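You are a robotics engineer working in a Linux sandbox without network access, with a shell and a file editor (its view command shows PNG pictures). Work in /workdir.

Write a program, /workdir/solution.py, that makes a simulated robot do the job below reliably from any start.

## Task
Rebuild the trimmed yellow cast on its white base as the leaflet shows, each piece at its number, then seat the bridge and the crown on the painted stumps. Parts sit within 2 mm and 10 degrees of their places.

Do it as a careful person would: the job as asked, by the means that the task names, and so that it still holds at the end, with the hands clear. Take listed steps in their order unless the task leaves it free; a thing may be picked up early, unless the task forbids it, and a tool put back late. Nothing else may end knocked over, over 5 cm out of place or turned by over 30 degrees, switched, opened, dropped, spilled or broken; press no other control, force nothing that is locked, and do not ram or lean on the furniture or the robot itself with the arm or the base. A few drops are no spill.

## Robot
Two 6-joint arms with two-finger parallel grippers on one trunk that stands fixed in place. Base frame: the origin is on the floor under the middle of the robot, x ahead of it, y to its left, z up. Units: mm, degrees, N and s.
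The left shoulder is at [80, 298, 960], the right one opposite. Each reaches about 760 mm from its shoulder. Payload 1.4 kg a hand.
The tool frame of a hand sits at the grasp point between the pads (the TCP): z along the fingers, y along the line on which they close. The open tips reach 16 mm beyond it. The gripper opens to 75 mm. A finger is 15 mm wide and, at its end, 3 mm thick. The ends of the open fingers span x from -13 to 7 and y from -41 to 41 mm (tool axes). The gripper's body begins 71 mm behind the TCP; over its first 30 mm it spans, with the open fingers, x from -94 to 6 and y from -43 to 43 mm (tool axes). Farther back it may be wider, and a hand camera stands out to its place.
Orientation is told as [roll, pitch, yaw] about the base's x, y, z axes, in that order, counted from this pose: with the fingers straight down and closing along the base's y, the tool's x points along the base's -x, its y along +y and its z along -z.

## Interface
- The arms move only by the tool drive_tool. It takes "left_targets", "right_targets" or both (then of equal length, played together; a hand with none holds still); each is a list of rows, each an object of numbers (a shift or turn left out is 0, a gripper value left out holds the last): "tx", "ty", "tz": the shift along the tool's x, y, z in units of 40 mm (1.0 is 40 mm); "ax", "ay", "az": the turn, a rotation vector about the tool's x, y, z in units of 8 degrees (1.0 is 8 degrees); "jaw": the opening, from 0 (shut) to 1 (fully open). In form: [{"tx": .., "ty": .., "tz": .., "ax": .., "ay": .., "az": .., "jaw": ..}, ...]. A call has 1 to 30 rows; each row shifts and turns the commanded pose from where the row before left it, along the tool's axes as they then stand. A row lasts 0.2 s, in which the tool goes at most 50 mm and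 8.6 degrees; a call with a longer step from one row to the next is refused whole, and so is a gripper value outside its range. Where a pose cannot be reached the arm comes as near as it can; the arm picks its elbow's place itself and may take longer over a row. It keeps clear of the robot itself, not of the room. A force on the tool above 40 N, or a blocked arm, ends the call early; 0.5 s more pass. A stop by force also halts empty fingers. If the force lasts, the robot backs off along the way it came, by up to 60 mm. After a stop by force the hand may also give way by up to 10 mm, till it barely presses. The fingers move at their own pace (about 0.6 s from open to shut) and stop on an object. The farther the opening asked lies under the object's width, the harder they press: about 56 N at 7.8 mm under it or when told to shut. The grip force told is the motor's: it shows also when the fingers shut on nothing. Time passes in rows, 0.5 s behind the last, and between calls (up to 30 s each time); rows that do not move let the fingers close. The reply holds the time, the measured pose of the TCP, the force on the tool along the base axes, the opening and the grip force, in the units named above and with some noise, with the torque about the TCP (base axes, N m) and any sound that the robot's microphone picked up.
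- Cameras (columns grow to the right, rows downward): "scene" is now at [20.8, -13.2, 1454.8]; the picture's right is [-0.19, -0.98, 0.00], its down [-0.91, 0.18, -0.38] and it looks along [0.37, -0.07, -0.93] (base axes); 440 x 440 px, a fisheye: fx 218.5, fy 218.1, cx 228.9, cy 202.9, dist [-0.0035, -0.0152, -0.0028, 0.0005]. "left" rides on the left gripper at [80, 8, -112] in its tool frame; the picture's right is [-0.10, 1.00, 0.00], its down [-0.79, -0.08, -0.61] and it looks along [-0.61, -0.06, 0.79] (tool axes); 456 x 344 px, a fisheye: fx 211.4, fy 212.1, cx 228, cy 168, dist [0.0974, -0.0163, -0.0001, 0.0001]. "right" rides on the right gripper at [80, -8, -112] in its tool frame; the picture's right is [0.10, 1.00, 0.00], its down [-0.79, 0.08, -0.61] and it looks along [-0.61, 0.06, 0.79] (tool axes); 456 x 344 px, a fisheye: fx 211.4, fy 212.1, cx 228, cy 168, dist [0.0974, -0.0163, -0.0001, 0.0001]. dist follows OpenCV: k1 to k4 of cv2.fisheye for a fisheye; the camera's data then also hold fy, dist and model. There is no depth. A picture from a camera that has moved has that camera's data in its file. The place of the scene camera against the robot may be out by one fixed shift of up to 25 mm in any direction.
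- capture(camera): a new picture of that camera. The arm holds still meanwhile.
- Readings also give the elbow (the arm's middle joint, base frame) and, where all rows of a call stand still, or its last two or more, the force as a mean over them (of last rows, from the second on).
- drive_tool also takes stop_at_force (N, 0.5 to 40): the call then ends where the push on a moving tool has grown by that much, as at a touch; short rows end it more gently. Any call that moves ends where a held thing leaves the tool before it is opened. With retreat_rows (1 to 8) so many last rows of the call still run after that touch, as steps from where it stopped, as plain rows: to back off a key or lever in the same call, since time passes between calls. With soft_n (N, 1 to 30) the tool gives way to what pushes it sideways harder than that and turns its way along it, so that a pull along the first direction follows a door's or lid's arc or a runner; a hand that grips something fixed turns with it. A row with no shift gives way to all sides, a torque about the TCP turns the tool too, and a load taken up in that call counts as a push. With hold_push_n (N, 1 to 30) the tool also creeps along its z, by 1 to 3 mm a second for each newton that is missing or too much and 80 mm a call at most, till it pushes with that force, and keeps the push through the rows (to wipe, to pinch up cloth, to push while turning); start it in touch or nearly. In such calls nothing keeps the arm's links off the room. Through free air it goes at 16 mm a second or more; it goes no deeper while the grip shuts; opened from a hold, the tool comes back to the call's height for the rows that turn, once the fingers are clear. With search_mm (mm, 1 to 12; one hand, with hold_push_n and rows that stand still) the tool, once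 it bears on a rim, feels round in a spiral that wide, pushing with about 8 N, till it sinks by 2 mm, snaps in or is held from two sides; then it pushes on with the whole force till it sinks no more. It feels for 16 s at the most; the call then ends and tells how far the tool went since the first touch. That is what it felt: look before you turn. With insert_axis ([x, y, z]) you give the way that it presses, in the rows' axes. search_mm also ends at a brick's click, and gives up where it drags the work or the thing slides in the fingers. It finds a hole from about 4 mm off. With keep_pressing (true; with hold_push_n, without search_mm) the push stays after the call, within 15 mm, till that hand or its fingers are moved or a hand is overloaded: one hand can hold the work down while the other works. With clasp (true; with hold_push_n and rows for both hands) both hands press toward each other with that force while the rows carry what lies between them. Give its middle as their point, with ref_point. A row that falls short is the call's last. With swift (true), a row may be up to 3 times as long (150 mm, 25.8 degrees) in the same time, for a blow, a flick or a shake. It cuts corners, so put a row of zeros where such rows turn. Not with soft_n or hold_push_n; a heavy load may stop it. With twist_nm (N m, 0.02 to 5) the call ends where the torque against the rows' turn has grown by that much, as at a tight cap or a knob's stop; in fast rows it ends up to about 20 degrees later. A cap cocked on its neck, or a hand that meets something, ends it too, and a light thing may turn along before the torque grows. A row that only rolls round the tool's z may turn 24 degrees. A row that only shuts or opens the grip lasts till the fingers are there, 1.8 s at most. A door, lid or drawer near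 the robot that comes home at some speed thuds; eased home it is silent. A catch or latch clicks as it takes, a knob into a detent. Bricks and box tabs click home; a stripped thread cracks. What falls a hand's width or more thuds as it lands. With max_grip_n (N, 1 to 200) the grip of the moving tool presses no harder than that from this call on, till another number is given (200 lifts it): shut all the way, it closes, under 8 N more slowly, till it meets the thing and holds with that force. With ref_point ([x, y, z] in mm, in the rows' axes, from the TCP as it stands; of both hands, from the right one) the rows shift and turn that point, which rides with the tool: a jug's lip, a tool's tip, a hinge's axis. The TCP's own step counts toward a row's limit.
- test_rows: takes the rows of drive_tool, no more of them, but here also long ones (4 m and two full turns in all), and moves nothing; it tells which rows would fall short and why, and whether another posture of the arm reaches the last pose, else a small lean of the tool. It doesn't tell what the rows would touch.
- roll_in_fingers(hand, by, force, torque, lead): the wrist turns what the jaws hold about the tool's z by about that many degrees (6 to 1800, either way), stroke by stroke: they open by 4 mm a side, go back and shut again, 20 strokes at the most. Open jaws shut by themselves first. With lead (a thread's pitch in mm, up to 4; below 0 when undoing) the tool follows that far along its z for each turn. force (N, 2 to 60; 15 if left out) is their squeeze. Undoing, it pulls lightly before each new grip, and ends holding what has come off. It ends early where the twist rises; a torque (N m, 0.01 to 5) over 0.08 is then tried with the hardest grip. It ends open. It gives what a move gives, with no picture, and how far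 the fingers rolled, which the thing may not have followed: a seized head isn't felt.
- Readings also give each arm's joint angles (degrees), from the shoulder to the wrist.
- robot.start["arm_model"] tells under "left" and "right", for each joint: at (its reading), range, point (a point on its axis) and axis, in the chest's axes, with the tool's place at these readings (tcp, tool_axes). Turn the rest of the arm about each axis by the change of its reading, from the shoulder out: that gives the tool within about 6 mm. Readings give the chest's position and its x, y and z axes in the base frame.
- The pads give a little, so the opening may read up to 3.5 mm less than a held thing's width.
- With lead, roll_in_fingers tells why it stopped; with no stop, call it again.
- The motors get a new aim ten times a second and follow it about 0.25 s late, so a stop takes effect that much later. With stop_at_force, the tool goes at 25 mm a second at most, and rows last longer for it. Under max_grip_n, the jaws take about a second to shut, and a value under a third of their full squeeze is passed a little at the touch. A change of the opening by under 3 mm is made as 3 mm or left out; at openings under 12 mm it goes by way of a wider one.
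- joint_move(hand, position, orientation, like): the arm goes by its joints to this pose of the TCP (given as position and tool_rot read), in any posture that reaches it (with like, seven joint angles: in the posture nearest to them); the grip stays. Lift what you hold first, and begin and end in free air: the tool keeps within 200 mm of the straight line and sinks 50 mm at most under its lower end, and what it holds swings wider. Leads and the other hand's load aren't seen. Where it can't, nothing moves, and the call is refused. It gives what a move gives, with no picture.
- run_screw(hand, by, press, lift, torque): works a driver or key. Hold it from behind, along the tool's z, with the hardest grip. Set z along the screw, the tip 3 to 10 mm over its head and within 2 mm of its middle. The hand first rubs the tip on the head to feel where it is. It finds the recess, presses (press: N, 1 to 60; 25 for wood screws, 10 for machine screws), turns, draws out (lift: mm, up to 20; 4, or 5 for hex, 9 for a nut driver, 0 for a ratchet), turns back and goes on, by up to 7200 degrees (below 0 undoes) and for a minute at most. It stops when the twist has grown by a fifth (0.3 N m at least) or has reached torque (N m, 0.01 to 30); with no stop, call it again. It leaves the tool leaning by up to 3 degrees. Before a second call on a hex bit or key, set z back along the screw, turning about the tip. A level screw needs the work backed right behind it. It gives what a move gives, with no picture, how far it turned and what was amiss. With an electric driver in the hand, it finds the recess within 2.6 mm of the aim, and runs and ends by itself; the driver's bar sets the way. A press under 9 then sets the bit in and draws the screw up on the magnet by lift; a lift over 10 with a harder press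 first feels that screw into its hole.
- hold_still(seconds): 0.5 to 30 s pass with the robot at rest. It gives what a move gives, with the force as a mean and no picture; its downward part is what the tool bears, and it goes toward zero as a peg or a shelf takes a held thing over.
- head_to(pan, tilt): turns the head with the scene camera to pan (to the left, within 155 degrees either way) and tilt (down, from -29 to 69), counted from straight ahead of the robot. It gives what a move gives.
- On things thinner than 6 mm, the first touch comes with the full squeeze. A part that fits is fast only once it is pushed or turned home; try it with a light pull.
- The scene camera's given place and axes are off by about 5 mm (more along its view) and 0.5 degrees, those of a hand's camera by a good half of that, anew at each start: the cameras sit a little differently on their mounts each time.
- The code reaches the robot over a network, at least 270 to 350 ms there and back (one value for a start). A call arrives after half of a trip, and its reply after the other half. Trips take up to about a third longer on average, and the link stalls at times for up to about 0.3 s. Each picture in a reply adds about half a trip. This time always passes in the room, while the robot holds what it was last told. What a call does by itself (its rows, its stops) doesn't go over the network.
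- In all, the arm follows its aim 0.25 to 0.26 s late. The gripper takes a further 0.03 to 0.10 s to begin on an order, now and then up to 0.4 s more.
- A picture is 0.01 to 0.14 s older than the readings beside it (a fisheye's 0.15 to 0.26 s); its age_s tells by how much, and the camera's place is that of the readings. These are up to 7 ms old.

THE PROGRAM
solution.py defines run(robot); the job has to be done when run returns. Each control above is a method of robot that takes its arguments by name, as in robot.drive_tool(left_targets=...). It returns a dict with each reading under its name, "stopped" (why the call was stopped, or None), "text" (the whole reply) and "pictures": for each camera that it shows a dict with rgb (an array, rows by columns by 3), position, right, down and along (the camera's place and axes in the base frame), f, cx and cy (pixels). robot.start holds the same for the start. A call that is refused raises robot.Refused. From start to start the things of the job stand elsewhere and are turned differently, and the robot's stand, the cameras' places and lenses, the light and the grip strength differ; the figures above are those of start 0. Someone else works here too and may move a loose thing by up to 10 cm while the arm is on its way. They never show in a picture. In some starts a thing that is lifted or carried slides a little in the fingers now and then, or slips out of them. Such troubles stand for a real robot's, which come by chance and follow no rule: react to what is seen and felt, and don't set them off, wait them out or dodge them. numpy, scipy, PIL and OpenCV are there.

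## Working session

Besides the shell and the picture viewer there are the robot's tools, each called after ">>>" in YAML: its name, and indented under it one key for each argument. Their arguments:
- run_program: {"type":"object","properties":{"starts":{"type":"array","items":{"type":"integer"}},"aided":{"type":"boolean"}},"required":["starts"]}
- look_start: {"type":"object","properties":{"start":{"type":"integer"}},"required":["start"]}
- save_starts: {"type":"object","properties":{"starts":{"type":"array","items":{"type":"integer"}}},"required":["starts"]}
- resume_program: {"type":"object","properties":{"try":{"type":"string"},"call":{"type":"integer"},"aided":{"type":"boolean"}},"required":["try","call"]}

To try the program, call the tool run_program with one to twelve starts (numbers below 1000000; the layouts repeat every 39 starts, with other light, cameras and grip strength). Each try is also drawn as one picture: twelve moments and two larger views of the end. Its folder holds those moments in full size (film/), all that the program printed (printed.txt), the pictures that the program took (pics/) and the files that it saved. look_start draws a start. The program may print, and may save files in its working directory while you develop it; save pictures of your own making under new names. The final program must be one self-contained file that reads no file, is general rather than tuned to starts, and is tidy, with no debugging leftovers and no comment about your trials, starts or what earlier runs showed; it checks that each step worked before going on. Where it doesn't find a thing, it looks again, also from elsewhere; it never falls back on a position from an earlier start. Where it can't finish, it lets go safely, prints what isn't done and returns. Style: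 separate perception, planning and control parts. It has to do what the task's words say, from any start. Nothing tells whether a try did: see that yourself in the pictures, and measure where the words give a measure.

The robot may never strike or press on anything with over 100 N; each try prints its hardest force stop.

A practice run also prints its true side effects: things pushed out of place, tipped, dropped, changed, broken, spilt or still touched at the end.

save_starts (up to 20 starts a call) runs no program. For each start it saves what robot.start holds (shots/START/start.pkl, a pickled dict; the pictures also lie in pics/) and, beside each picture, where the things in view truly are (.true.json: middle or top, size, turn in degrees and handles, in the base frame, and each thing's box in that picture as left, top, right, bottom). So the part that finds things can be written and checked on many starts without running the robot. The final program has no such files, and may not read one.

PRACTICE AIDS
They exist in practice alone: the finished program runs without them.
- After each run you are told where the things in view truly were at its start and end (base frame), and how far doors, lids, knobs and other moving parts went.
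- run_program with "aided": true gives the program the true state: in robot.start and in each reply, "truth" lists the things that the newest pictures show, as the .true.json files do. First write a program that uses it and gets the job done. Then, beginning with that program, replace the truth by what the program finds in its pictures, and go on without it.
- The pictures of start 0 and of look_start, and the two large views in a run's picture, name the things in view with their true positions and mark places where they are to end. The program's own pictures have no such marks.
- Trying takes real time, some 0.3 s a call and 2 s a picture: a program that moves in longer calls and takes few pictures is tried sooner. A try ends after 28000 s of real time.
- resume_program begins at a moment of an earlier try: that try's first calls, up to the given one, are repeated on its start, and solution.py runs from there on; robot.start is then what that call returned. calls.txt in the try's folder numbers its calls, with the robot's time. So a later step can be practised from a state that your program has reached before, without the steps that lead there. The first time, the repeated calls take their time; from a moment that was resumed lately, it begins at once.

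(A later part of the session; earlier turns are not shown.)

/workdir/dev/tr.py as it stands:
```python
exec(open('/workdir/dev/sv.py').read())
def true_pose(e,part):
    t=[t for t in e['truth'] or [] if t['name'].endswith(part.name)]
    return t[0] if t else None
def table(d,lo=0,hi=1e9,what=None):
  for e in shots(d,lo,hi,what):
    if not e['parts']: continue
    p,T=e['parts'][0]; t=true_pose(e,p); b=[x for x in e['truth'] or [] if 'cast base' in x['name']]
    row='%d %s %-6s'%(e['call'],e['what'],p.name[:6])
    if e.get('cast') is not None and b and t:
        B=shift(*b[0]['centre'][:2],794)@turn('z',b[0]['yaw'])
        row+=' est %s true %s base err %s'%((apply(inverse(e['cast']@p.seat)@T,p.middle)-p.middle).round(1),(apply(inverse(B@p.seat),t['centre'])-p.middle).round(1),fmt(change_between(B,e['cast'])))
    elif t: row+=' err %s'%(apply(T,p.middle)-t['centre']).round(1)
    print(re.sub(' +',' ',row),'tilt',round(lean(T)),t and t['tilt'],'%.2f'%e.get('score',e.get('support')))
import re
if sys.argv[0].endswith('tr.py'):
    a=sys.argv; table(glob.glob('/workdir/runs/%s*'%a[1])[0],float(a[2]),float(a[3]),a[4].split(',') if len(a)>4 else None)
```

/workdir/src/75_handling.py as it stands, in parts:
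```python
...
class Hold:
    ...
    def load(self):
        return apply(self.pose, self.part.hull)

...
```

View /workdir/dev/a.png

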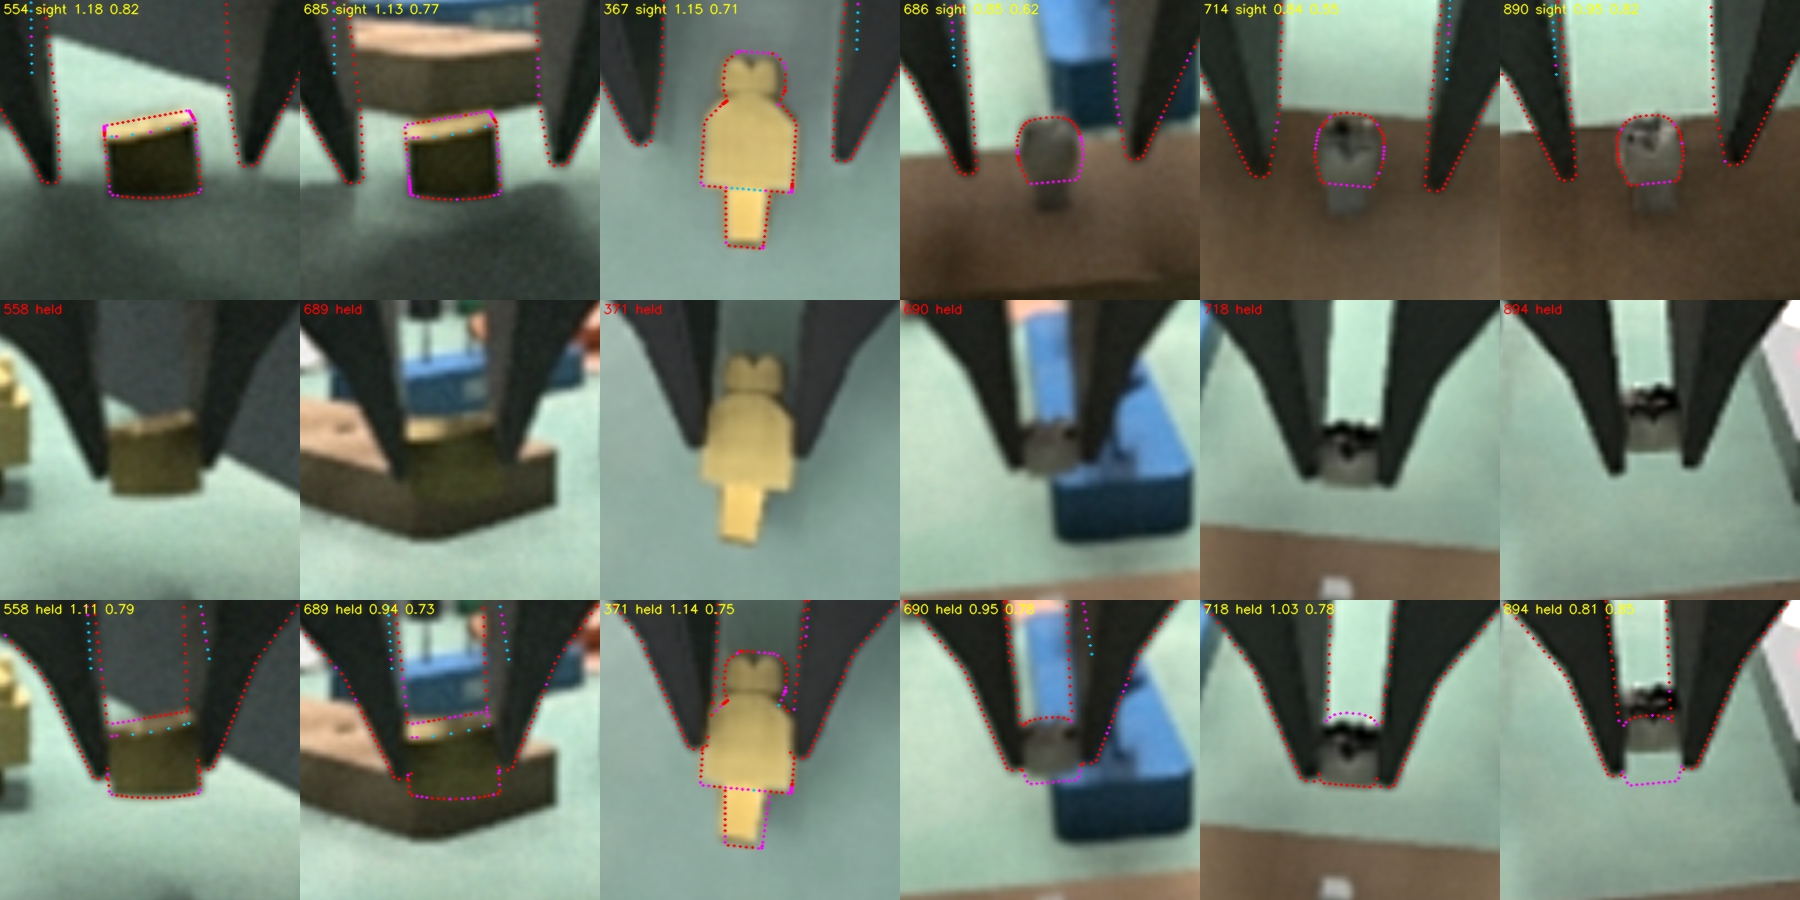

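```bash
cd /workdir; python - <<'EOF'
exec(open('/workdir/dev/sv.py').read().split("if sys.argv[0]")[0])
for s in (0,2,5,6):
    L=pickle.load(open('runs/036_start%d/log.pkl'%s,'rb')); last={}; print('start',s)
    for e in L:
        if e['kind']=='shot' and e['truth']:
            for t in e['truth']:
                n=t['name']; now=(np.array(t['centre']),t.get('yaw',0),t.get('tilt',0))
                if 'rack' in n or 'base' in n or 'stand' in n:
                    if n=='wooden die rack': n+=str(int(t['centre'][1]>70))
                    if n in last and (np.linalg.norm(now[0]-last[n][0])>2.5 or abs(now[1]-last[n][1])>2): print('  ',e['call'],n,last[n],now)
                    if n not in last and 'base' in n: print('  first',e['call'],now)
                    last[n]=now
EOF
python dev/tr.py 036_start5 186 425 sight,held | cut -c1-110
```

```text
start 0
  first 122 (array([465.,  83., 767.]), -34.0, 0)
start 2
  first 110 (array([425.,  16., 767.]), -45.0, 0)
   110 wooden die rack0 (array([322.,  39., 753.]), -45.0, 0) (array([ 491., -131.,  753.]), -45.0, 0)
   112 wooden die rack0 (array([ 491., -131.,  753.]), -45.0, 0) (array([322.,  39., 753.]), -45.0, 0)
   112 wooden die rack0 (array([322.,  39., 753.]), -45.0, 0) (array([ 491., -131.,  753.]), -45.0, 0)
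   115 wooden die rack0 (array([ 491., -131.,  753.]), -45.0, 0) (array([322.,  39., 753.]), -45.0, 0)
   115 wooden die rack0 (array([322.,  39., 753.]), -45.0, 0) (array([ 491., -131.,  753.]), -45.0, 0)
   117 wooden die rack0 (array([ 491., -131.,  753.]), -45.0, 0) (array([322.,  39., 753.]), -45.0, 0)
   117 wooden die rack0 (array([322.,  39., 753.]), -45.0, 0) (array([ 491., -131.,  753.]), -45.0, 0)
   119 wooden die rack0 (array([ 491., -131.,  753.]), -45.0, 0) (array([322.,  39., 753.]), -45.0, 0)
   119 wooden die rack0 (array([322.,  39., 753.]), -45.0, 0) (array([ 491., -131.,  753.]), -45.0, 0)
   121 wooden die rack0 (array([ 491., -131.,  753.]), -45.0, 0) (array([322.,  39., 753.]), -45.0, 0)
   121 wooden die rack0 (array([322.,  39., 753.]), -45.0, 0) (array([ 491., -131.,  753.]), -45.0, 0)
   123 wooden die rack0 (array([ 491., -131.,  753.]), -45.0, 0) (array([322.,  39., 753.]), -45.0, 0)
   123 wooden die rack0 (array([322.,  39., 753.]), -45.0, 0) (array([ 491., -131.,  753.]), -45.0, 0)
   125 wooden die rack0 (array([ 491., -131.,  753.]), -45.0, 0) (array([322.,  39., 753.]), -45.0, 0)
   125 wooden die rack0 (array([322.,  39., 753.]), -45.0, 0) (array([ 491., -131.,  753.]), -45.0, 0)
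   129 wooden die rack0 (array([ 491., -131.,  753.]), -45.0, 0) (array([322.,  39., 753.]), -45.0, 0)
   129 wooden die rack0 (array([322.,  39., 753.]), -45.0, 0) (array([ 491., -131.,  753.]), -45.0, 0)
   132 wooden die rack0 (array([ 491., -131.,  753.]), -45.0, 0) (array([322.,  39., 753.]), -45.0, 0)
   132 wooden die rack0 (array([322.,  39., 753.]), -45.0, 0) (array([ 491., -131.,  753.]), -45.0, 0)
   134 wooden die rack0 (array([ 491., -131.,  753.]), -45.0, 0) (array([322.,  39., 753.]), -45.0, 0)
   134 wooden die rack0 (array([322.,  39., 753.]), -45.0, 0) (array([ 491., -131.,  753.]), -45.0, 0)
   136 wooden die rack0 (array([ 491., -131.,  753.]), -45.0, 0) (array([322.,  39., 753.]), -45.0, 0)
   136 wooden die rack0 (array([322.,  39., 753.]), -45.0, 0) (array([ 491., -131.,  753.]), -45.0, 0)
   138 wooden die rack0 (array([ 491., -131.,  753.]), -45.0, 0) (array([322.,  39., 753.]), -45.0, 0)
   138 wooden die rack0 (array([322.,  39., 753.]), -45.0, 0) (array([ 491., -131.,  753.]), -45.0, 0)
   140 wooden die rack0 (array([ 491., -131.,  753.]), -45.0, 0) (array([322.,  39., 753.]), -45.0, 0)
   140 wooden die rack0 (array([322.,  39., 753.]), -45.0, 0) (array([ 491., -131.,  753.]), -45.0, 0)
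   142 wooden die rack0 (array([ 491., -131.,  753.]), -45.0, 0) (array([322.,  39., 753.]), -45.0, 0)
   142 wooden die rack0 (array([322.,  39., 753.]), -45.0, 0) (array([ 491., -131.,  753.]), -45.0, 0)
   148 wooden die rack0 (array([ 491., -131.,  753.]), -45.0, 0) (array([322.,  39., 753.]), -45.0, 0)
   148 wooden die rack0 (array([322.,  39., 753.]), -45.0, 0) (array([ 491., -131.,  753.]), -45.0, 0)
   151 wooden die rack0 (array([ 491., -131.,  753.]), -45.0, 0) (array([322.,  39., 753.]), -45.0, 0)
   151 wooden die rack0 (array([322.,  39., 753.]), -45.0, 0) (array([ 491., -131.,  753.]), -45.0, 0)
   153 wooden die rack0 (array([ 491., -131.,  753.]), -45.0, 0) (array([322.,  39., 753.]), -45.0, 0)
   153 wooden die rack0 (array([322.,  39., 753.]), -45.0, 0) (array([ 491., -131.,  753.]), -45.0, 0)
   156 wooden die rack0 (array([ 491., -131.,  753.]), -45.0, 0) (array([322.,  39., 753.]), -45.0, 0)
   156 wooden die rack0 (array([322.,  39., 753.]), -45.0, 0) (array([ 491., -131.,  753.]), -45.0, 0)
   158 wooden die rack0 (array([ 491., -131.,  753.]), -45.0, 0) (array([322.,  39., 753.]), -45.0, 0)
   158 wooden die rack0 (array([322.,  39., 753.]), -45.0, 0) (array([ 491., -131.,  753.]), -45.0, 0)
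   162 wooden die rack0 (array([ 491., -131.,  753.]), -45.0, 0) (array([322.,  39., 753.]), -45.0, 0)
   162 wooden die rack0 (array([322.,  39., 753.]), -45.0, 0) (array([ 491., -131.,  753.]), -45.0, 0)
   165 wooden die rack0 (array([ 491., -131.,  753.]), -45.0, 0) (array([322.,  39., 753.]), -45.0, 0)
   165 wooden die rack0 (array([322.,  39., 753.]), -45.0, 0) (array([ 491., -131.,  753.]), -45.0, 0)
   167 wooden die rack0 (array([ 491., -131.,  753.]), -45.0, 0) (array([322.,  39., 753.]), -45.0, 0)
   167 wooden die rack0 (array([322.,  39., 753.]), -45.0, 0) (array([ 491., -131.,  753.]), -45.0, 0)
   169 wooden die rack0 (array([ 491., -131.,  753.]), -45.0, 0) (array([322.,  39., 753.]), -45.0, 0)
   169 wooden die rack0 (array([322.,  39., 753.]), -45.0, 0) (array([ 491., -131.,  753.]), -45.0, 0)
   171 wooden die rack0 (array([ 491., -131.,  753.]), -45.0, 0) (array([322.,  39., 753.]), -45.0, 0)
   171 wooden die rack0 (array([322.,  39., 753.]), -45.0, 0) (array([ 491., -131.,  753.]), -45.0, 0)
   173 wooden die rack0 (array([ 491., -131.,  753.]), -45.0, 0) (array([322.,  39., 753.]), -45.0, 0)
   173 wooden die rack0 (array([322.,  39., 753.]), -45.0, 0) (array([ 491., -131.,  753.]), -45.0, 0)
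   175 wooden die rack0 (array([ 491., -131.,  753.]), -45.0, 0) (array([322.,  39., 753.]), -45.0, 0)
   175 wooden die rack0 (array([322.,  39., 753.]), -45.0, 0) (array([ 491., -131.,  753.]), -45.0, 0)
   177 wooden die rack0 (array([ 491., -131.,  753.]), -45.0, 0) (array([322.,  39., 753.]), -45.0, 0)
   177 wooden die rack0 (array([322.,  39., 753.]), -45.0, 0) (array([ 491., -131.,  753.]), -45.0, 0)
   179 wooden die rack0 (array([ 491., -131.,  753.]), -45.0, 0) (array([322.,  39., 753.]), -45.0, 0)
   179 wooden die rack0 (array([322.,  39., 753.]), -45.0, 0) (array([ 491., -131.,  753.]), -45.0, 0)
   185 wooden die rack0 (array([ 491., -131.,  753.]), -45.0, 0) (array([322.,  39., 753.]), -45.0, 0)
   185 wooden die rack0 (array([322.,  39., 753.]), -45.0, 0) (array([ 491., -131.,  753.]), -45.0, 0)
   188 wooden die rack0 (array([ 491., -131.,  753.]), -45.0, 0) (array([322.,  39., 753.]), -45.0, 0)
   190 wooden die rack0 (array([322.,  39., 753.]), -45.0, 0) (array([ 491., -131.,  753.]), -45.0, 0)
   190 wooden die rack0 (array([ 491., -131.,  753.]), -45.0, 0) (array([322.,  39., 753.]), -45.0, 0)
   193 wooden die rack0 (array([322.,  39., 753.]), -45.0, 0) (array([ 491., -131.,  753.]), -45.0, 0)
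   193 wooden die rack0 (array([ 491., -131.,  753.]), -45.0, 0) (array([322.,  39., 753.]), -45.0, 0)
   195 wooden die rack0 (array([322.,  39., 753.]), -45.0, 0) (array([ 491., -131.,  753.]), -45.0, 0)
   195 wooden die rack0 (array([ 491., -131.,  753.]), -45.0, 0) (array([322.,  39., 753.]), -45.0, 0)
   197 wooden die rack0 (array([322.,  39., 753.]), -45.0, 0) (array([ 491., -131.,  753.]), -45.0, 0)
   197 wooden die rack0 (array([ 491., -131.,  753.]), -45.0, 0) (array([322.,  39., 753.]), -45.0, 0)
   201 wooden die rack0 (array([322.,  39., 753.]), -45.0, 0) (array([ 491., -131.,  753.]), -45.0, 0)
   201 wooden die rack0 (array([ 491., -131.,  753.]), -45.0, 0) (array([322.,  39., 753.]), -45.0, 0)
   204 wooden die rack0 (array([322.,  39., 753.]), -45.0, 0) (array([ 491., -131.,  753.]), -45.0, 0)
   206 wooden die rack0 (array([ 491., -131.,  753.]), -45.0, 0) (array([322.,  39., 753.]), -45.0, 0)
   206 wooden die rack0 (array([322.,  39., 753.]), -45.0, 0) (array([ 491., -131.,  753.]), -45.0, 0)
   208 wooden die rack0 (array([ 491., -131.,  753.]), -45.0, 0) (array([322.,  39., 753.]), -45.0, 0)
   208 wooden die rack0 (array([322.,  39., 753.]), -45.0, 0) (array([ 491., -131.,  753.]), -45.0, 0)
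   210 wooden die rack0 (array([ 491., -131.,  753.]), -45.0, 0) (array([322.,  39., 753.]), -45.0, 0)
   210 wooden die rack0 (array([322.,  39., 753.]), -45.0, 0) (array([ 491., -131.,  753.]), -45.0, 0)
   212 wooden die rack0 (array([ 491., -131.,  753.]), -45.0, 0) (array([322.,  39., 753.]), -45.0, 0)
   212 wooden die rack0 (array([322.,  39., 753.]), -45.0, 0) (array([ 491., -131.,  753.]), -45.0, 0)
   214 wooden die rack0 (array([ 491., -131.,  753.]), -45.0, 0) (array([322.,  39., 753.]), -45.0, 0)
   214 wooden die rack0 (array([322.,  39., 753.]), -45.0, 0) (array([ 491., -131.,  753.]), -45.0, 0)
   216 wooden die rack0 (array([ 491., -131.,  753.]), -45.0, 0) (array([322.,  39., 753.]), -45.0, 0)
   216 wooden die rack0 (array([322.,  39., 753.]), -45.0, 0) (array([ 491., -131.,  753.]), -45.0, 0)
   222 wooden die rack0 (array([ 491., -131.,  753.]), -45.0, 0) (array([322.,  39., 753.]), -45.0, 0)
   225 wooden die rack0 (array([322.,  39., 753.]), -45.0, 0) (array([ 491., -131.,  753.]), -45.0, 0)
   227 wooden die rack0 (array([ 491., -131.,  753.]), -45.0, 0) (array([322.,  39., 753.]), -45.0, 0)
   227 wooden die rack0 (array([322.,  39., 753.]), -45.0, 0) (array([ 491., -131.,  753.]), -45.0, 0)
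   229 wooden die rack0 (array([ 491., -131.,  753.]), -45.0, 0) (array([322.,  39., 753.]), -45.0, 0)
   229 wooden die rack0 (array([322.,  39., 753.]), -45.0, 0) (array([ 491., -131.,  753.]), -45.0, 0)
   233 wooden die rack0 (array([ 491., -131.,  753.]), -45.0, 0) (array([322.,  39., 753.]), -45.0, 0)
   233 wooden die rack0 (array([322.,  39., 753.]), -45.0, 0) (array([ 491., -131.,  753.]), -45.0, 0)
   236 wooden die rack0 (array([ 491., -131.,  753.]), -45.0, 0) (array([322.,  39., 753.]), -45.0, 0)
   236 wooden die rack0 (array([322.,  39., 753.]), -45.0, 0) (array([ 491., -131.,  753.]), -45.0, 0)
   238 wooden die rack0 (array([ 491., -131.,  753.]), -45.0, 0) (array([322.,  39., 753.]), -45.0, 0)
   238 wooden die rack0 (array([322.,  39., 753.]), -45.0, 0) (array([ 491., -131.,  753.]), -45.0, 0)
   240 wooden die rack0 (array([ 491., -131.,  753.]), -45.0, 0) (array([322.,  39., 753.]), -45.0, 0)
   240 wooden die rack0 (array([322.,  39., 753.]), -45.0, 0) (array([ 491., -131.,  753.]), -45.0, 0)
   242 wooden die rack0 (array([ 491., -131.,  753.]), -45.0, 0) (array([322.,  39., 753.]), -45.0, 0)
   242 wooden die rack0 (array([322.,  39., 753.]), -45.0, 0) (array([ 491., -131.,  753.]), -45.0, 0)
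   244 wooden die rack0 (array([ 491., -131.,  753.]), -45.0, 0) (array([322.,  39., 753.]), -45.0, 0)
   244 wooden die rack0 (array([322.,  39., 753.]), -45.0, 0) (array([ 491., -131.,  753.]), -45.0, 0)
   246 wooden die rack0 (array([ 491., -131.,  753.]), -45.0, 0) (array([322.,  39., 753.]), -45.0, 0)
   246 wooden die rack0 (array([322.,  39., 753.]), -45.0, 0) (array([ 491., -131.,  753.]), -45.0, 0)
   248 wooden die rack0 (array([ 491., -131.,  753.]), -45.0, 0) (array([322.,  39., 753.]), -45.0, 0)
   248 wooden die rack0 (array([322.,  39., 753.]), -45.0, 0) (array([ 491., -131.,  753.]), -45.0, 0)
   254 wooden die rack0 (array([ 491., -131.,  753.]), -45.0, 0) (array([322.,  39., 753.]), -45.0, 0)
   258 wooden die rack0 (array([322.,  39., 753.]), -45.0, 0) (array([ 491., -131.,  753.]), -45.0, 0)
   258 wooden die rack0 (array([ 491., -131.,  753.]), -45.0, 0) (array([322.,  39., 753.]), -45.0, 0)
   260 wooden die rack0 (array([322.,  39., 753.]), -45.0, 0) (array([ 491., -131.,  753.]), -45.0, 0)
   260 wooden die rack0 (array([ 491., -131.,  753.]), -45.0, 0) (array([322.,  39., 753.]), -45.0, 0)
   263 wooden die rack0 (array([322.,  39., 753.]), -45.0, 0) (array([ 491., -131.,  753.]), -45.0, 0)
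   263 wooden die rack0 (array([ 491., -131.,  753.]), -45.0, 0) (array([322.,  39., 753.]), -45.0, 0)
   265 wooden die rack0 (array([322.,  39., 753.]), -45.0, 0) (array([ 491., -131.,  753.]), -45.0, 0)
   265 wooden die rack0 (array([ 491., -131.,  753.]), -45.0, 0) (array([322.,  39., 753.]), -45.0, 0)
   269 wooden die rack0 (array([322.,  39., 753.]), -45.0, 0) (array([ 491., -131.,  753.]), -45.0, 0)
   269 wooden die rack0 (array([ 491., -131.,  753.]), -45.0, 0) (array([322.,  39., 753.]), -45.0, 0)
   272 wooden die rack0 (array([322.,  39., 753.]), -45.0, 0) (array([ 491., -131.,  753.]), -45.0, 0)
   274 wooden die rack0 (array([ 491., -131.,  753.]), -45.0, 0) (array([322.,  39., 753.]), -45.0, 0)
   274 wooden die rack0 (array([322.,  39., 753.]), -45.0, 0) (array([ 491., -131.,  753.]), -45.0, 0)
   276 wooden die rack0 (array([ 491., -131.,  753.]), -45.0, 0) (array([322.,  39., 753.]), -45.0, 0)
   276 wooden die rack0 (array([322.,  39., 753.]), -45.0, 0) (array([ 491., -131.,  753.]), -45.0, 0)
   278 wooden die rack0 (array([ 491., -131.,  753.]), -45.0, 0) (array([322.,  39., 753.]), -45.0, 0)
   278 wooden die rack0 (array([322.,  39., 753.]), -45.0, 0) (array([ 491., -131.,  753.]), -45.0, 0)
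   280 wooden die rack0 (array([ 491., -131.,  753.]), -45.0, 0) (array([322.,  39., 753.]), -45.0, 0)
   280 wooden die rack0 (array([322.,  39., 753.]), -45.0, 0) (array([ 491., -131.,  753.]), -45.0, 0)
   282 wooden die rack0 (array([ 491., -131.,  753.]), -45.0, 0) (array([322.,  39., 753.]), -45.0, 0)
   282 wooden die rack0 (array([322.,  39., 753.]), -45.0, 0) (array([ 491., -131.,  753.]), -45.0, 0)
   284 wooden die rack0 (array([ 491., -131.,  753.]), -45.0, 0) (array([322.,  39., 753.]), -45.0, 0)
   284 wooden die rack0 (array([322.,  39., 753.]), -45.0, 0) (array([ 491., -131.,  753.]), -45.0, 0)
   290 wooden die rack0 (array([ 491., -131.,  753.]), -45.0, 0) (array([322.,  39., 753.]), -45.0, 0)
   290 wooden die rack0 (array([322.,  39., 753.]), -45.0, 0) (array([ 491., -131.,  753.]), -45.0, 0)
   294 wooden die rack0 (array([ 491., -131.,  753.]), -45.0, 0) (array([322.,  39., 753.]), -45.0, 0)
   294 wooden die rack0 (array([322.,  39., 753.]), -45.0, 0) (array([ 491., -131.,  753.]), -45.0, 0)
   296 wooden die rack0 (array([ 491., -131.,  753.]), -45.0, 0) (array([322.,  39., 753.]), -45.0, 0)
   296 wooden die rack0 (array([322.,  39., 753.]), -45.0, 0) (array([ 491., -131.,  753.]), -45.0, 0)
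   299 wooden die rack0 (array([ 491., -131.,  753.]), -45.0, 0) (array([322.,  39., 753.]), -45.0, 0)
   299 wooden die rack0 (array([322.,  39., 753.]), -45.0, 0) (array([ 491., -131.,  753.]), -45.0, 0)
   301 wooden die rack0 (array([ 491., -131.,  753.]), -45.0, 0) (array([322.,  39., 753.]), -45.0, 0)
   301 wooden die rack0 (array([322.,  39., 753.]), -45.0, 0) (array([ 491., -131.,  753.]), -45.0, 0)
   305 wooden die rack0 (array([ 491., -131.,  753.]), -45.0, 0) (array([322.,  39., 753.]), -45.0, 0)
   305 wooden die rack0 (array([322.,  39., 753.]), -45.0, 0) (array([ 491., -131.,  753.]), -45.0, 0)
   308 wooden die rack0 (array([ 491., -131.,  753.]), -45.0, 0) (array([322.,  39., 753.]), -45.0, 0)
   308 wooden die rack0 (array([322.,  39., 753.]), -45.0, 0) (array([ 491., -131.,  753.]), -45.0, 0)
   310 wooden die rack0 (array([ 491., -131.,  753.]), -45.0, 0) (array([322.,  39., 753.]), -45.0, 0)
   310 wooden die rack0 (array([322.,  39., 753.]), -45.0, 0) (array([ 491., -131.,  753.]), -45.0, 0)
< truncated lines 150-419 >
...3.]), -45.0, 0) (array([ 491., -131.,  753.]), -45.0, 0)
   767 wooden die rack0 (array([ 491., -131.,  753.]), -45.0, 0) (array([321.,  39., 753.]), -45.0, 0)
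   767 wooden die rack0 (array([321.,  39., 753.]), -45.0, 0) (array([ 491., -131.,  753.]), -45.0, 0)
   769 wooden die rack0 (array([ 491., -131.,  753.]), -45.0, 0) (array([321.,  39., 753.]), -45.0, 0)
   769 wooden die rack0 (array([321.,  39., 753.]), -45.0, 0) (array([ 491., -131.,  753.]), -45.0, 0)
   772 wooden die rack0 (array([ 491., -131.,  753.]), -45.0, 0) (array([321.,  39., 753.]), -45.0, 0)
   772 wooden die rack0 (array([321.,  39., 753.]), -45.0, 0) (array([ 491., -131.,  753.]), -45.0, 0)
   774 wooden die rack0 (array([ 491., -131.,  753.]), -45.0, 0) (array([321.,  39., 753.]), -45.0, 0)
   774 wooden die rack0 (array([321.,  39., 753.]), -45.0, 0) (array([ 491., -131.,  753.]), -45.0, 0)
   776 wooden die rack0 (array([ 491., -131.,  753.]), -45.0, 0) (array([321.,  39., 753.]), -45.0, 0)
   776 wooden die rack0 (array([321.,  39., 753.]), -45.0, 0) (array([ 491., -131.,  753.]), -45.0, 0)
   778 wooden die rack0 (array([ 491., -131.,  753.]), -45.0, 0) (array([321.,  39., 753.]), -45.0, 0)
   778 wooden die rack0 (array([321.,  39., 753.]), -45.0, 0) (array([ 491., -131.,  753.]), -45.0, 0)
   780 wooden die rack0 (array([ 491., -131.,  753.]), -45.0, 0) (array([321.,  39., 753.]), -45.0, 0)
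   780 wooden die rack0 (array([321.,  39., 753.]), -45.0, 0) (array([ 491., -131.,  753.]), -45.0, 0)
   782 wooden die rack0 (array([ 491., -131.,  753.]), -45.0, 0) (array([321.,  39., 753.]), -45.0, 0)
   782 wooden die rack0 (array([321.,  39., 753.]), -45.0, 0) (array([ 491., -131.,  753.]), -45.0, 0)
   785 wooden die rack0 (array([ 491., -131.,  753.]), -45.0, 0) (array([321.,  39., 753.]), -45.0, 0)
   785 wooden die rack0 (array([321.,  39., 753.]), -45.0, 0) (array([ 491., -131.,  753.]), -45.0, 0)
   787 wooden die rack0 (array([ 491., -131.,  753.]), -45.0, 0) (array([321.,  39., 753.]), -45.0, 0)
   787 wooden die rack0 (array([321.,  39., 753.]), -45.0, 0) (array([ 491., -131.,  753.]), -45.0, 0)
   789 wooden die rack0 (array([ 491., -131.,  753.]), -45.0, 0) (array([321.,  39., 753.]), -45.0, 0)
   789 wooden die rack0 (array([321.,  39., 753.]), -45.0, 0) (array([ 491., -131.,  753.]), -45.0, 0)
   791 wooden die rack0 (array([ 491., -131.,  753.]), -45.0, 0) (array([321.,  39., 753.]), -45.0, 0)
   791 wooden die rack0 (array([321.,  39., 753.]), -45.0, 0) (array([ 491., -131.,  753.]), -45.0, 0)
   794 wooden die rack0 (array([ 491., -131.,  753.]), -45.0, 0) (array([321.,  39., 753.]), -45.0, 0)
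   794 wooden die rack0 (array([321.,  39., 753.]), -45.0, 0) (array([ 491., -131.,  753.]), -45.0, 0)
   796 wooden die rack0 (array([ 491., -131.,  753.]), -45.0, 0) (array([321.,  39., 753.]), -45.0, 0)
   796 wooden die rack0 (array([321.,  39., 753.]), -45.0, 0) (array([ 491., -131.,  753.]), -45.0, 0)
   798 wooden die rack0 (array([ 491., -131.,  753.]), -45.0, 0) (array([321.,  39., 753.]), -45.0, 0)
   798 wooden die rack0 (array([321.,  39., 753.]), -45.0, 0) (array([ 491., -131.,  753.]), -45.0, 0)
   800 wooden die rack0 (array([ 491., -131.,  753.]), -45.0, 0) (array([321.,  39., 753.]), -45.0, 0)
   800 wooden die rack0 (array([321.,  39., 753.]), -45.0, 0) (array([ 491., -131.,  753.]), -45.0, 0)
   802 wooden die rack0 (array([ 491., -131.,  753.]), -45.0, 0) (array([321.,  39., 753.]), -45.0, 0)
   802 wooden die rack0 (array([321.,  39., 753.]), -45.0, 0) (array([ 491., -131.,  753.]), -45.0, 0)
   805 wooden die rack0 (array([ 491., -131.,  753.]), -45.0, 0) (array([321.,  39., 753.]), -45.0, 0)
   805 wooden die rack0 (array([321.,  39., 753.]), -45.0, 0) (array([ 491., -131.,  753.]), -45.0, 0)
   807 wooden die rack0 (array([ 491., -131.,  753.]), -45.0, 0) (array([321.,  39., 753.]), -45.0, 0)
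   807 wooden die rack0 (array([321.,  39., 753.]), -45.0, 0) (array([ 491., -131.,  753.]), -45.0, 0)
   809 wooden die rack0 (array([ 491., -131.,  753.]), -45.0, 0) (array([321.,  39., 753.]), -45.0, 0)
   809 wooden die rack0 (array([321.,  39., 753.]), -45.0, 0) (array([ 491., -131.,  753.]), -45.0, 0)
   811 wooden die rack0 (array([ 491., -131.,  753.]), -45.0, 0) (array([321.,  39., 753.]), -45.0, 0)
   811 wooden die rack0 (array([321.,  39., 753.]), -45.0, 0) (array([ 491., -131.,  753.]), -45.0, 0)
   814 wooden die rack0 (array([ 491., -131.,  753.]), -45.0, 0) (array([321.,  39., 753.]), -45.0, 0)
   814 wooden die rack0 (array([321.,  39., 753.]), -45.0, 0) (array([ 491., -131.,  753.]), -45.0, 0)
   816 wooden die rack0 (array([ 491., -131.,  753.]), -45.0, 0) (array([321.,  39., 753.]), -45.0, 0)
   816 wooden die rack0 (array([321.,  39., 753.]), -45.0, 0) (array([ 491., -131.,  753.]), -45.0, 0)
   818 wooden die rack0 (array([ 491., -131.,  753.]), -45.0, 0) (array([321.,  39., 753.]), -45.0, 0)
   818 wooden die rack0 (array([321.,  39., 753.]), -45.0, 0) (array([ 491., -131.,  753.]), -45.0, 0)
   820 wooden die rack0 (array([ 491., -131.,  753.]), -45.0, 0) (array([321.,  39., 753.]), -45.0, 0)
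   820 wooden die rack0 (array([321.,  39., 753.]), -45.0, 0) (array([ 491., -131.,  753.]), -45.0, 0)
   823 wooden die rack0 (array([ 491., -131.,  753.]), -45.0, 0) (array([321.,  39., 753.]), -45.0, 0)
   823 wooden die rack0 (array([321.,  39., 753.]), -45.0, 0) (array([ 491., -131.,  753.]), -45.0, 0)
   825 wooden die rack0 (array([ 491., -131.,  753.]), -45.0, 0) (array([321.,  39., 753.]), -45.0, 0)
   825 wooden die rack0 (array([321.,  39., 753.]), -45.0, 0) (array([ 491., -131.,  753.]), -45.0, 0)
   827 wooden die rack0 (array([ 491., -131.,  753.]), -45.0, 0) (array([321.,  39., 753.]), -45.0, 0)
   827 wooden die rack0 (array([321.,  39., 753.]), -45.0, 0) (array([ 491., -131.,  753.]), -45.0, 0)
   829 wooden die rack0 (array([ 491., -131.,  753.]), -45.0, 0) (array([321.,  39., 753.]), -45.0, 0)
   829 wooden die rack0 (array([321.,  39., 753.]), -45.0, 0) (array([ 491., -131.,  753.]), -45.0, 0)
   834 wooden die rack0 (array([ 491., -131.,  753.]), -45.0, 0) (array([321.,  39., 753.]), -45.0, 0)
   843 wooden die rack0 (array([321.,  39., 753.]), -45.0, 0) (array([ 491., -131.,  753.]), -45.0, 0)
   843 wooden die rack0 (array([ 491., -131.,  753.]), -45.0, 0) (array([321.,  39., 753.]), -45.0, 0)
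   847 wooden die rack0 (array([321.,  39., 753.]), -45.0, 0) (array([ 491., -131.,  753.]), -45.0, 0)
   847 wooden die rack0 (array([ 491., -131.,  753.]), -45.0, 0) (array([321.,  39., 753.]), -45.0, 0)
   853 wooden die rack0 (array([321.,  39., 753.]), -45.0, 0) (array([ 491., -131.,  753.]), -45.0, 0)
   853 wooden die rack0 (array([ 491., -131.,  753.]), -45.0, 0) (array([321.,  39., 753.]), -45.0, 0)
   853 wooden die rack0 (array([321.,  39., 753.]), -45.0, 0) (array([ 491., -131.,  753.]), -45.0, 0)
   853 wooden die rack0 (array([ 491., -131.,  753.]), -45.0, 0) (array([321.,  39., 753.]), -45.0, 0)
   898 wooden die rack0 (array([321.,  39., 753.]), -45.0, 0) (array([ 491., -131.,  753.]), -45.0, 0)
   898 wooden die rack0 (array([ 491., -131.,  753.]), -45.0, 0) (array([321.,  39., 753.]), -45.0, 0)
   900 wooden die rack0 (array([321.,  39., 753.]), -45.0, 0) (array([ 491., -131.,  753.]), -45.0, 0)
   900 wooden die rack0 (array([ 491., -131.,  753.]), -45.0, 0) (array([321.,  39., 753.]), -45.0, 0)
   903 wooden die rack0 (array([321.,  39., 753.]), -45.0, 0) (array([ 491., -131.,  753.]), -45.0, 0)
   903 wooden die rack0 (array([ 491., -131.,  753.]), -45.0, 0) (array([321.,  39., 753.]), -45.0, 0)
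   905 wooden die rack0 (array([321.,  39., 753.]), -45.0, 0) (array([ 491., -131.,  753.]), -45.0, 0)
   905 wooden die rack0 (array([ 491., -131.,  753.]), -45.0, 0) (array([321.,  39., 753.]), -45.0, 0)
   907 wooden die rack0 (array([321.,  39., 753.]), -45.0, 0) (array([ 491., -131.,  753.]), -45.0, 0)
   907 wooden die rack0 (array([ 491., -131.,  753.]), -45.0, 0) (array([321.,  39., 753.]), -45.0, 0)
   911 wooden die rack0 (array([321.,  39., 753.]), -45.0, 0) (array([ 491., -131.,  753.]), -45.0, 0)
   911 wooden die rack0 (array([ 491., -131.,  753.]), -45.0, 0) (array([321.,  39., 753.]), -45.0, 0)
   914 wooden die rack0 (array([321.,  39., 753.]), -45.0, 0) (array([ 491., -131.,  753.]), -45.0, 0)
   914 wooden die rack0 (array([ 491., -131.,  753.]), -45.0, 0) (array([321.,  39., 753.]), -45.0, 0)
   924 wooden die rack0 (array([321.,  39., 753.]), -45.0, 0) (array([ 491., -131.,  753.]), -45.0, 0)
   924 wooden die rack0 (array([ 491., -131.,  753.]), -45.0, 0) (array([321.,  39., 753.]), -45.0, 0)
   927 wooden die rack0 (array([321.,  39., 753.]), -45.0, 0) (array([ 491., -131.,  753.]), -45.0, 0)
   927 wooden die rack0 (array([ 491., -131.,  753.]), -45.0, 0) (array([321.,  39., 753.]), -45.0, 0)
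   932 wooden die rack0 (array([321.,  39., 753.]), -45.0, 0) (array([ 491., -131.,  753.]), -45.0, 0)
   932 wooden die rack0 (array([ 491., -131.,  753.]), -45.0, 0) (array([321.,  39., 753.]), -45.0, 0)
   934 wooden die rack0 (array([321.,  39., 753.]), -45.0, 0) (array([ 491., -131.,  753.]), -45.0, 0)
   934 wooden die rack0 (array([ 491., -131.,  753.]), -45.0, 0) (array([321.,  39., 753.]), -45.0, 0)
   937 wooden die rack0 (array([321.,  39., 753.]), -45.0, 0) (array([ 491., -131.,  753.]), -45.0, 0)
   937 wooden die rack0 (array([ 491., -131.,  753.]), -45.0, 0) (array([321.,  39., 753.]), -45.0, 0)
   939 wooden die rack0 (array([321.,  39., 753.]), -45.0, 0) (array([ 491., -131.,  753.]), -45.0, 0)
   939 wooden die rack0 (array([ 491., -131.,  753.]), -45.0, 0) (array([321.,  39., 753.]), -45.0, 0)
   941 wooden die rack0 (array([321.,  39., 753.]), -45.0, 0) (array([ 491., -131.,  753.]), -45.0, 0)
   941 wooden die rack0 (array([ 491., -131.,  753.]), -45.0, 0) (array([321.,  39., 753.]), -45.0, 0)
   945 wooden die rack0 (array([321.,  39., 753.]), -45.0, 0) (array([ 491., -131.,  753.]), -45.0, 0)
   945 wooden die rack0 (array([ 491., -131.,  753.]), -45.0, 0) (array([321.,  39., 753.]), -45.0, 0)
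   948 wooden die rack0 (array([321.,  39., 753.]), -45.0, 0) (array([ 491., -131.,  753.]), -45.0, 0)
   948 wooden die rack0 (array([ 491., -131.,  753.]), -45.0, 0) (array([321.,  39., 753.]), -45.0, 0)
   957 wooden die rack0 (array([321.,  39., 753.]), -45.0, 0) (array([ 491., -131.,  753.]), -45.0, 0)
   957 wooden die rack0 (array([ 491., -131.,  753.]), -45.0, 0) (array([321.,  39., 753.]), -45.0, 0)
   957 wooden die rack0 (array([321.,  39., 753.]), -45.0, 0) (array([ 491., -131.,  753.]), -45.0, 0)
   957 wooden die rack0 (array([ 491., -131.,  753.]), -45.0, 0) (array([321.,  39., 753.]), -45.0, 0)
   986 wooden die rack0 (array([321.,  39., 753.]), -45.0, 0) (array([ 491., -131.,  753.]), -45.0, 0)
   986 wooden die rack0 (array([ 491., -131.,  753.]), -45.0, 0) (array([321.,  39., 753.]), -45.0, 0)
   986 wooden die rack0 (array([321.,  39., 753.]), -45.0, 0) (array([ 491., -131.,  753.]), -45.0, 0)
   986 wooden die rack0 (array([ 491., -131.,  753.]), -45.0, 0) (array([321.,  39., 753.]), -45.0, 0)
   1006 wooden die rack0 (array([321.,  39., 753.]), -45.0, 0) (array([ 491., -131.,  753.]), -45.0, 0)
   1006 wooden die rack0 (array([ 491., -131.,  753.]), -45.0, 0) (array([321.,  39., 753.]), -45.0, 0)
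   1006 wooden die rack0 (array([321.,  39., 753.]), -45.0, 0) (array([ 491., -131.,  753.]), -45.0, 0)
   1006 wooden die rack0 (array([ 491., -131.,  753.]), -45.0, 0) (array([321.,  39., 753.]), -45.0, 0)
start 5
  first 113 (array([467., 113., 767.]), -132.0, 0)
   984 white cast base (array([467., 113., 767.]), -132.0, 0) (array([468., 110., 767.]), -128.0, 0)
   988 white cast base (array([467., 108., 767.]), -126.0, 0) (array([468., 106., 767.]), -122.0, 0)
   990 white cast base (array([468., 106., 767.]), -122.0, 0) (array([468., 103., 767.]), -118.0, 0)
   992 white cast base (array([468., 103., 767.]), -118.0, 0) (array([468., 101., 767.]), -115.0, 0)
   994 white cast base (array([468., 101., 767.]), -115.0, 0) (array([471.,  95., 767.]), -110.0, 0)
   996 white cast base (array([471.,  95., 767.]), -110.0, 0) (array([473.,  92., 767.]), -105.0, 0)
   998 white cast base (array([473.,  92., 767.]), -105.0, 0) (array([473.,  85., 767.]), -96.0, 0)
start 6
  first 114 (array([459.,  69., 767.]), -67.0, 0)
189 sight blue d err [ 1. -1.4 -4. ] tilt 1 0 0.66
191 sight blue d err [ 1.5 1. -2.7] tilt 1 0 0.59
191 sight blue d err [17.3 0.4 2.7] tilt 0 0 0.18
212 sight blue d err [1.3 2.5 0.4] tilt 0 0 1.32
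214 sight blue d err [ 3. 4.4 -1.2] tilt 1 0 1.35
217 sight blue d err [ 2.5 1.5 -0.8] tilt 0 0 1.31
219 sight blue d err [ 2.7 2.8 -0. ] tilt 0 0 1.35
221 sight blue d err [ 3.6 3.5 -0.8] tilt 0 0 1.38
223 sight blue d err [2.2 2.8 0.4] tilt 0 0 1.34
225 sight blue d err [ 3.5 3.7 -0.9] tilt 1 0 1.38
227 sight blue d err [ 3. 3.4 -0.6] tilt 1 0 1.41
231 held blue d err [ 2.6 2.4 -0.9] tilt 0 0 1.37
234 held blue d err [ 1.1 -1.2 -1.8] tilt 0 1 1.22
243 sight blue d err [0.8 4. 1.8] tilt 0 90 0.80
243 sight blue d err [0.8 4. 1.8] tilt 0 90 0.80
303 sight blue d err [0.9 1.8 0.8] tilt 90 90 1.13
305 sight blue d err [1. 1.7 0.7] tilt 90 90 1.10
308 sight blue d err [1.2 1.6 0.6] tilt 90 90 1.06
310 sight blue d err [0.7 1.6 0.6] tilt 90 90 1.05
314 held blue d err [1.4 1.6 0.6] tilt 90 90 1.21
318 held blue d err [ 1.3 -0.5 -0.5] tilt 90 91 1.15
327 sight blue d err [ 1.1 1.2 -1.5] tilt 90 90 1.18
330 sight blue d err [ 1.7 2.1 -2.5] tilt 90 90 1.10
330 sight blue d err [ 1.7 2.1 -2.5] tilt 90 90 1.10
352 sight blue d err [ 1.5 1.5 -1.7] tilt 90 90 1.16
354 sight blue d err [ 2.1 1.3 -4.4] tilt 90 90 1.11
357 sight blue d err [ 1.2 0.7 -1. ] tilt 90 90 1.08
359 sight blue d err [ 1.7 0.8 -2.3] tilt 90 90 1.08
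361 sight blue d err [ 1.9 0.8 -2.2] tilt 90 90 1.06
363 sight blue d err [ 1.9 0.8 -2.4] tilt 90 90 1.09
365 sight blue d err [ 1.8 0.8 -2.1] tilt 90 90 1.06
367 sight blue d err [ 1.8 0.8 -2. ] tilt 90 90 1.09
369 sight blue d err [ 1.7 0.8 -2.2] tilt 90 90 1.09
371 sight blue d err [ 1.8 0.8 -2.2] tilt 90 90 1.09
376 sight blue d err [ 1.6 1.5 -1.4] tilt 90 90 1.12
378 sight blue d err [ 2.3 1.5 -3.9] tilt 90 90 1.11
381 sight blue d err [ 1.3 0.6 -0.5] tilt 90 90 1.05
383 sight blue d err [ 1.8 0.6 -2.5] tilt 90 90 1.06
385 sight blue d err [ 1.7 0.6 -1.9] tilt 90 90 1.07
387 sight blue d err [ 1.9 0.8 -2.3] tilt 90 90 1.10
389 sight blue d err [ 1.8 0.8 -2. ] tilt 90 90 1.09
391 sight blue d err [ 1.7 0.9 -2.2] tilt 90 90 1.08
393 sight blue d err [ 1.7 0.9 -2.2] tilt 90 90 1.12
395 sight blue d err [ 1.6 0.9 -2.3] tilt 90 90 1.12
399 held blue d err [ 1.4 1.2 -2.1] tilt 90 90 1.05
403 held blue d err [ 1. -0.6 -0.6] tilt 0 1 1.22
412 sight blue d err [ 0.7 0.4 -1.3] tilt 1 0 1.08
416 sight blue d err [ 1.4 1.6 -2.4] tilt 0 0 0.92
418 sight blue d err [ 1.2 1.4 -3.1] tilt 0 0 1.00
420 sight blue d err [ 1.4 1.2 -2.7] tilt 0 0 1.08
424 held blue d err [ 1.3 1. -2.5] tilt 0 0 1.01
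```

```bash
cd /workdir; cat dev/t_plan.py dev/t_rest.py; python dev/t_rest.py 2>&1 | cut -c1-220 | head -60
```

```text
exec(open('/workdir/dev/env.py').read())
w,=loadck(sys.argv[1]); room=w.room; room.survey.__dict__.setdefault("cleared",np.full(GRID.shape[:2],CLUTTER)); cals=[a.calibration for a in w.arms]
for p in PARTS:
    if p in room.seated: continue
    if p not in room.loose: room.seated.append(p); continue
    grips_of(p); f=room.loose[p]; t=time.time(); row=p.name
    try:
      for it in range(3):
        pl=Planner(p,room,cals); i,g=pl.first_grip(f); T=f.pose@g.poses; del room.loose[p]
        d=pl.destination(i,inverse(g.poses),g.widths,T[:3,3]); row+=' | arm%d tilt %d c%.1f w%.0f pad %s'%(i,np.degrees(np.arcsin(T[2,0])),g.costs,g.widths,apply(g.poses,PAD_MIDDLE).round())
        if d is None: row+=' seat tilt %d c%.1f'%(np.degrees(np.arcsin(g.poses[2,0])),pl.seat_costs(Grips(g.poses[None],np.array([g.widths]),np.zeros(1)))[i,0]); break
        row+=' stage %s lean %d tilt %d'%(d[:2,3].round(),lean(d),np.degrees(np.arcsin((d@g.poses)[2,0]))); f=room.loose[p]=Find(p,d)
    except Trouble as e: row+=str(e)
    room.seated.append(p); print(' '.join(row.split()),'%.1fs'%(time.time()-t))
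exec(open('/workdir/dev/env.py').read())
for p in PARTS:
    g=grips_of(p)
    vol=[ConvexHull(q).volume for q in p.shape.parts]; com=np.average([q.mean(0) for q in p.shape.parts],0,vol)
    print(p.name,len(g.costs),'com',com.round(1),'size',np.ptp(p.hull,axis=0).round(1))
    fair=[fair_grips(r@g.poses,g.widths,0.) for r in p.rests]
    for k,r in enumerate(p.rests):
        pts=apply(r,p.hull); c=apply(r,com); foot=ConvexHull(pts[pts[:,2]<.25,:2]-c[:2],qhull_options='QJ')
        print('  ',k,'up',r[2,:3].round(2),'steady %.2f'%(-foot.equations[:,2].max()/c[2]),'n',fair[k].sum(),' '.join('%4.1f'%(g.costs[fair[k]&f].min() if (fair[k]&f).any() else -1) for f in fair).replace('-1.0','   -'))
red die 1676 com [-0.   0.1  7.2] size [ 9.9 14.  27.7]
   0 up [0. 0. 1.] steady 0.06 n 859 -0.1  0.1  0.1 -0.0  0.0    -    -    -
   1 up [-1.   -0.05  0.  ] steady 1.33 n 144  0.1 -0.0    -    -    -  0.1    -    -
   2 up [ 1.   -0.05  0.  ] steady 1.33 n 144  0.1    - -0.0    -    -  0.1    -    -
   3 up [-0.  1.  0.] steady 0.46 n 160 -0.0    -    - -0.1    - -0.1    - -0.1
   4 up [ 0. -1.  0.] steady 0.46 n 163  0.0    -    -    - -0.0  0.0 -0.0    -
   5 up [-0.  0. -1.] steady 0.20 n 365    -  0.1  0.1 -0.1  0.0 -0.1 -0.1 -0.1
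   6 up [ 0.   -0.85 -0.53] steady 0.13 n 200    -    -    -    - -0.0 -0.1 -0.1    -
   7 up [ 0.    0.86 -0.51] steady 0.11 n 174    -    -    - -0.1    - -0.1    - -0.1
gap piece 1503 com [-0.   0.2  7.2] size [11.2 14.  22.3]
   0 up [0. 0. 1.] steady 0.06 n 826 -0.1  0.3  0.1 -0.1  0.1    -
   1 up [-1.   -0.08  0.  ] steady 1.05 n 150  0.3 -0.0    -    -    -  0.6
   2 up [ 1.   -0.07  0.  ] steady 1.05 n 152  0.1    - -0.0    -    -  0.4
   3 up [-0.  1. -0.] steady 0.38 n 167 -0.1    -    - -0.1    -  0.0
   4 up [ 0. -1. -0.] steady 0.38 n 163  0.1    -    -    -  0.1  0.1
   5 up [-0.  0. -1.] steady 0.26 n 282    -  0.6  0.4  0.0  0.1 -0.1
blue die 1541 com [-0.   0.1  6.6] size [ 7.8 14.  27.7]
   0 up [0. 0. 1.] steady 0.07 n 791 -0.1  0.7  0.7 -0.1  0.1    -    -    -
   1 up [-1.   -0.08  0.  ] steady 1.97 n 104  0.7  0.5    -    -    -    -  0.7    -
   2 up [ 1.   -0.07  0.  ] steady 1.96 n 104  0.7    -  0.5    -    -    -  0.7    -
   3 up [-0.  1. -0.] steady 0.54 n 161 -0.1    -    - -0.1    -    - -0.1 -0.1
   4 up [ 0. -1.  0.] steady 0.40 n 164  0.1    -    -    -  0.1  0.1  0.1    -
   5 up [ 0.   -0.82 -0.57] steady 0.11 n 191    -    -    -    -  0.1 -0.0 -0.0    -
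   6 up [-0.  0. -1.] steady 0.10 n 347    -  0.7  0.7 -0.1  0.1 -0.0 -0.1 -0.1
   7 up [ 0.    0.84 -0.55] steady 0.08 n 138    -    -    - -0.1    -    - -0.1 -0.1
short front piece 3098 com [-0.2  1.1  9.2] size [30.5 16.6 31.1]
   0 up [0. 0. 1.] steady 0.09 n 1511 -0.0  2.2    -    -    -    -  1.8  1.6  0.1
   1 up [ 0.9  -0.44  0.  ] steady 0.30 n 211  2.2  1.2    -    -  2.2    -    -  1.3  1.8
   2 up [-0.81 -0.58  0.  ] steady 0.20 n 183    -    -  1.2    -    -    -    -  1.3    -
   3 up [ 0.01 -0.92 -0.38] steady 0.19 n 146    -    -    -  1.6  1.6    -    -  1.6    -
   4 up [ 0.06  0.06 -1.  ] steady 0.09 n 738    -  2.2    -  1.6 -0.0  1.6  1.9  1.6    -
   5 up [-0.06  0.87 -0.49] steady 0.09 n 166    -    -    -    -  1.6  1.6  1.6    -    -
   6 up [0.14 0.99 0.  ] steady 0.08 n 173  1.8    -    -    -  1.9  1.6  1.2    -    -
   7 up [ 0.02 -1.    0.  ] steady 0.08 n 277  1.6  1.3  1.3  1.6  1.6    -    -  1.2    -
   8 up [ 0.67 -0.32  0.67] steady 0.05 n 619  0.1  1.8    -    -    -    -    -    -  0.1
long front piece 1725 com [0.2 1.5 9.4] size [37.8 17.7 31.1]
   0 up [0. 0. 1.] steady 0.07 n 857 -0.0    -    -  1.4    -  0.0  1.7  1.6
   1 up [-0.02 -0.91 -0.41] steady 0.39 n 154    -  1.5  1.6  2.3    -    -    -  1.5
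   2 up [-0.06 -0.13 -0.99] steady 0.20 n 505    -  1.6  0.0  1.5  1.6    -  2.1  1.6
   3 up [-0.9  -0.43  0.  ] steady 0.15 n 38  1.4  2.3  1.5  1.4    -  1.4    -  2.3
   4 up [ 0.01  0.92 -0.39] steady 0.15 n 180    -    -  1.6    -  1.5    -  1.5    -
   5 up [-0.56 -0.26  0.78] steady 0.11 n 295  0.0    -    -  1.4    -  0.0    -    -
   6 up [ 0.01  1.   -0.  ] steady 0.05 n 131  1.7    -  2.1    -  1.5    -  1.5    -
   7 up [-0.04 -1.    0.  ] steady 0.05 n 146  1.6  1.5  1.6  2.3    -    -    -  1.5
green die 1614 com [0.  0.2 7.2] size [11.2 14.  27.7]
   0 up [0. 0. 1.] steady 0.06 n 837 -0.1  0.4  0.3 -0.0  0.1    -    -    -
   1 up [ 1.   -0.08  0.  ] steady 1.20 n 144  0.4 -0.0    -    -    -  0.4    -    -
   2 up [-1.   -0.07  0.  ] steady 1.20 n 138  0.3    -  0.1    -    -  0.3    -    -
   3 up [ 0.  1. -0.] steady 0.45 n 160 -0.0    -    - -0.1    - -0.1    - -0.1
   4 up [-0. -1.  0.] steady 0.45 n 168  0.1    -    -    -  0.1  0.1  0.1    -
   5 up [-0.  0. -1.] steady 0.19 n 359    -  0.4  0.3 -0.1  0.1 -0.1  0.1 -0.1
   6 up [ 0.   -0.84 -0.54] steady 0.15 n 186    -    -    -    -  0.1  0.1  0.1    -
   7 up [ 0.    0.86 -0.51] steady 0.10 n 143    -    -    - -0.1    - -0.1    - -0.1
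molar piece 1425 com [-0.1  0.1  9.9] size [10.  14.  30.6]
   0 up [0. 0. 1.] steady 0.05 n 763 -0.1  0.1  0.2  0.3    -  0.3
   1 up [-1.   -0.03  0.  ] steady 1.30 n 139  0.1 -0.0    -    -  0.1    -
   2 up [ 1.   -0.06 -0.  ] steady 1.13 n 137  0.2    -  0.1    -  0.2    -
   3 up [ 0.   -0.97 -0.26] steady 0.27 n 120  0.3    -    - -0.0 -0.0    -
   4 up [-0.  0. -1.] steady 0.25 n 329    -  0.1  0.2 -0.0 -0.1 -0.1
   5 up [ 0.    0.97 -0.23] steady 0.24 n 125  0.3    -    -    - -0.1 -0.1
```

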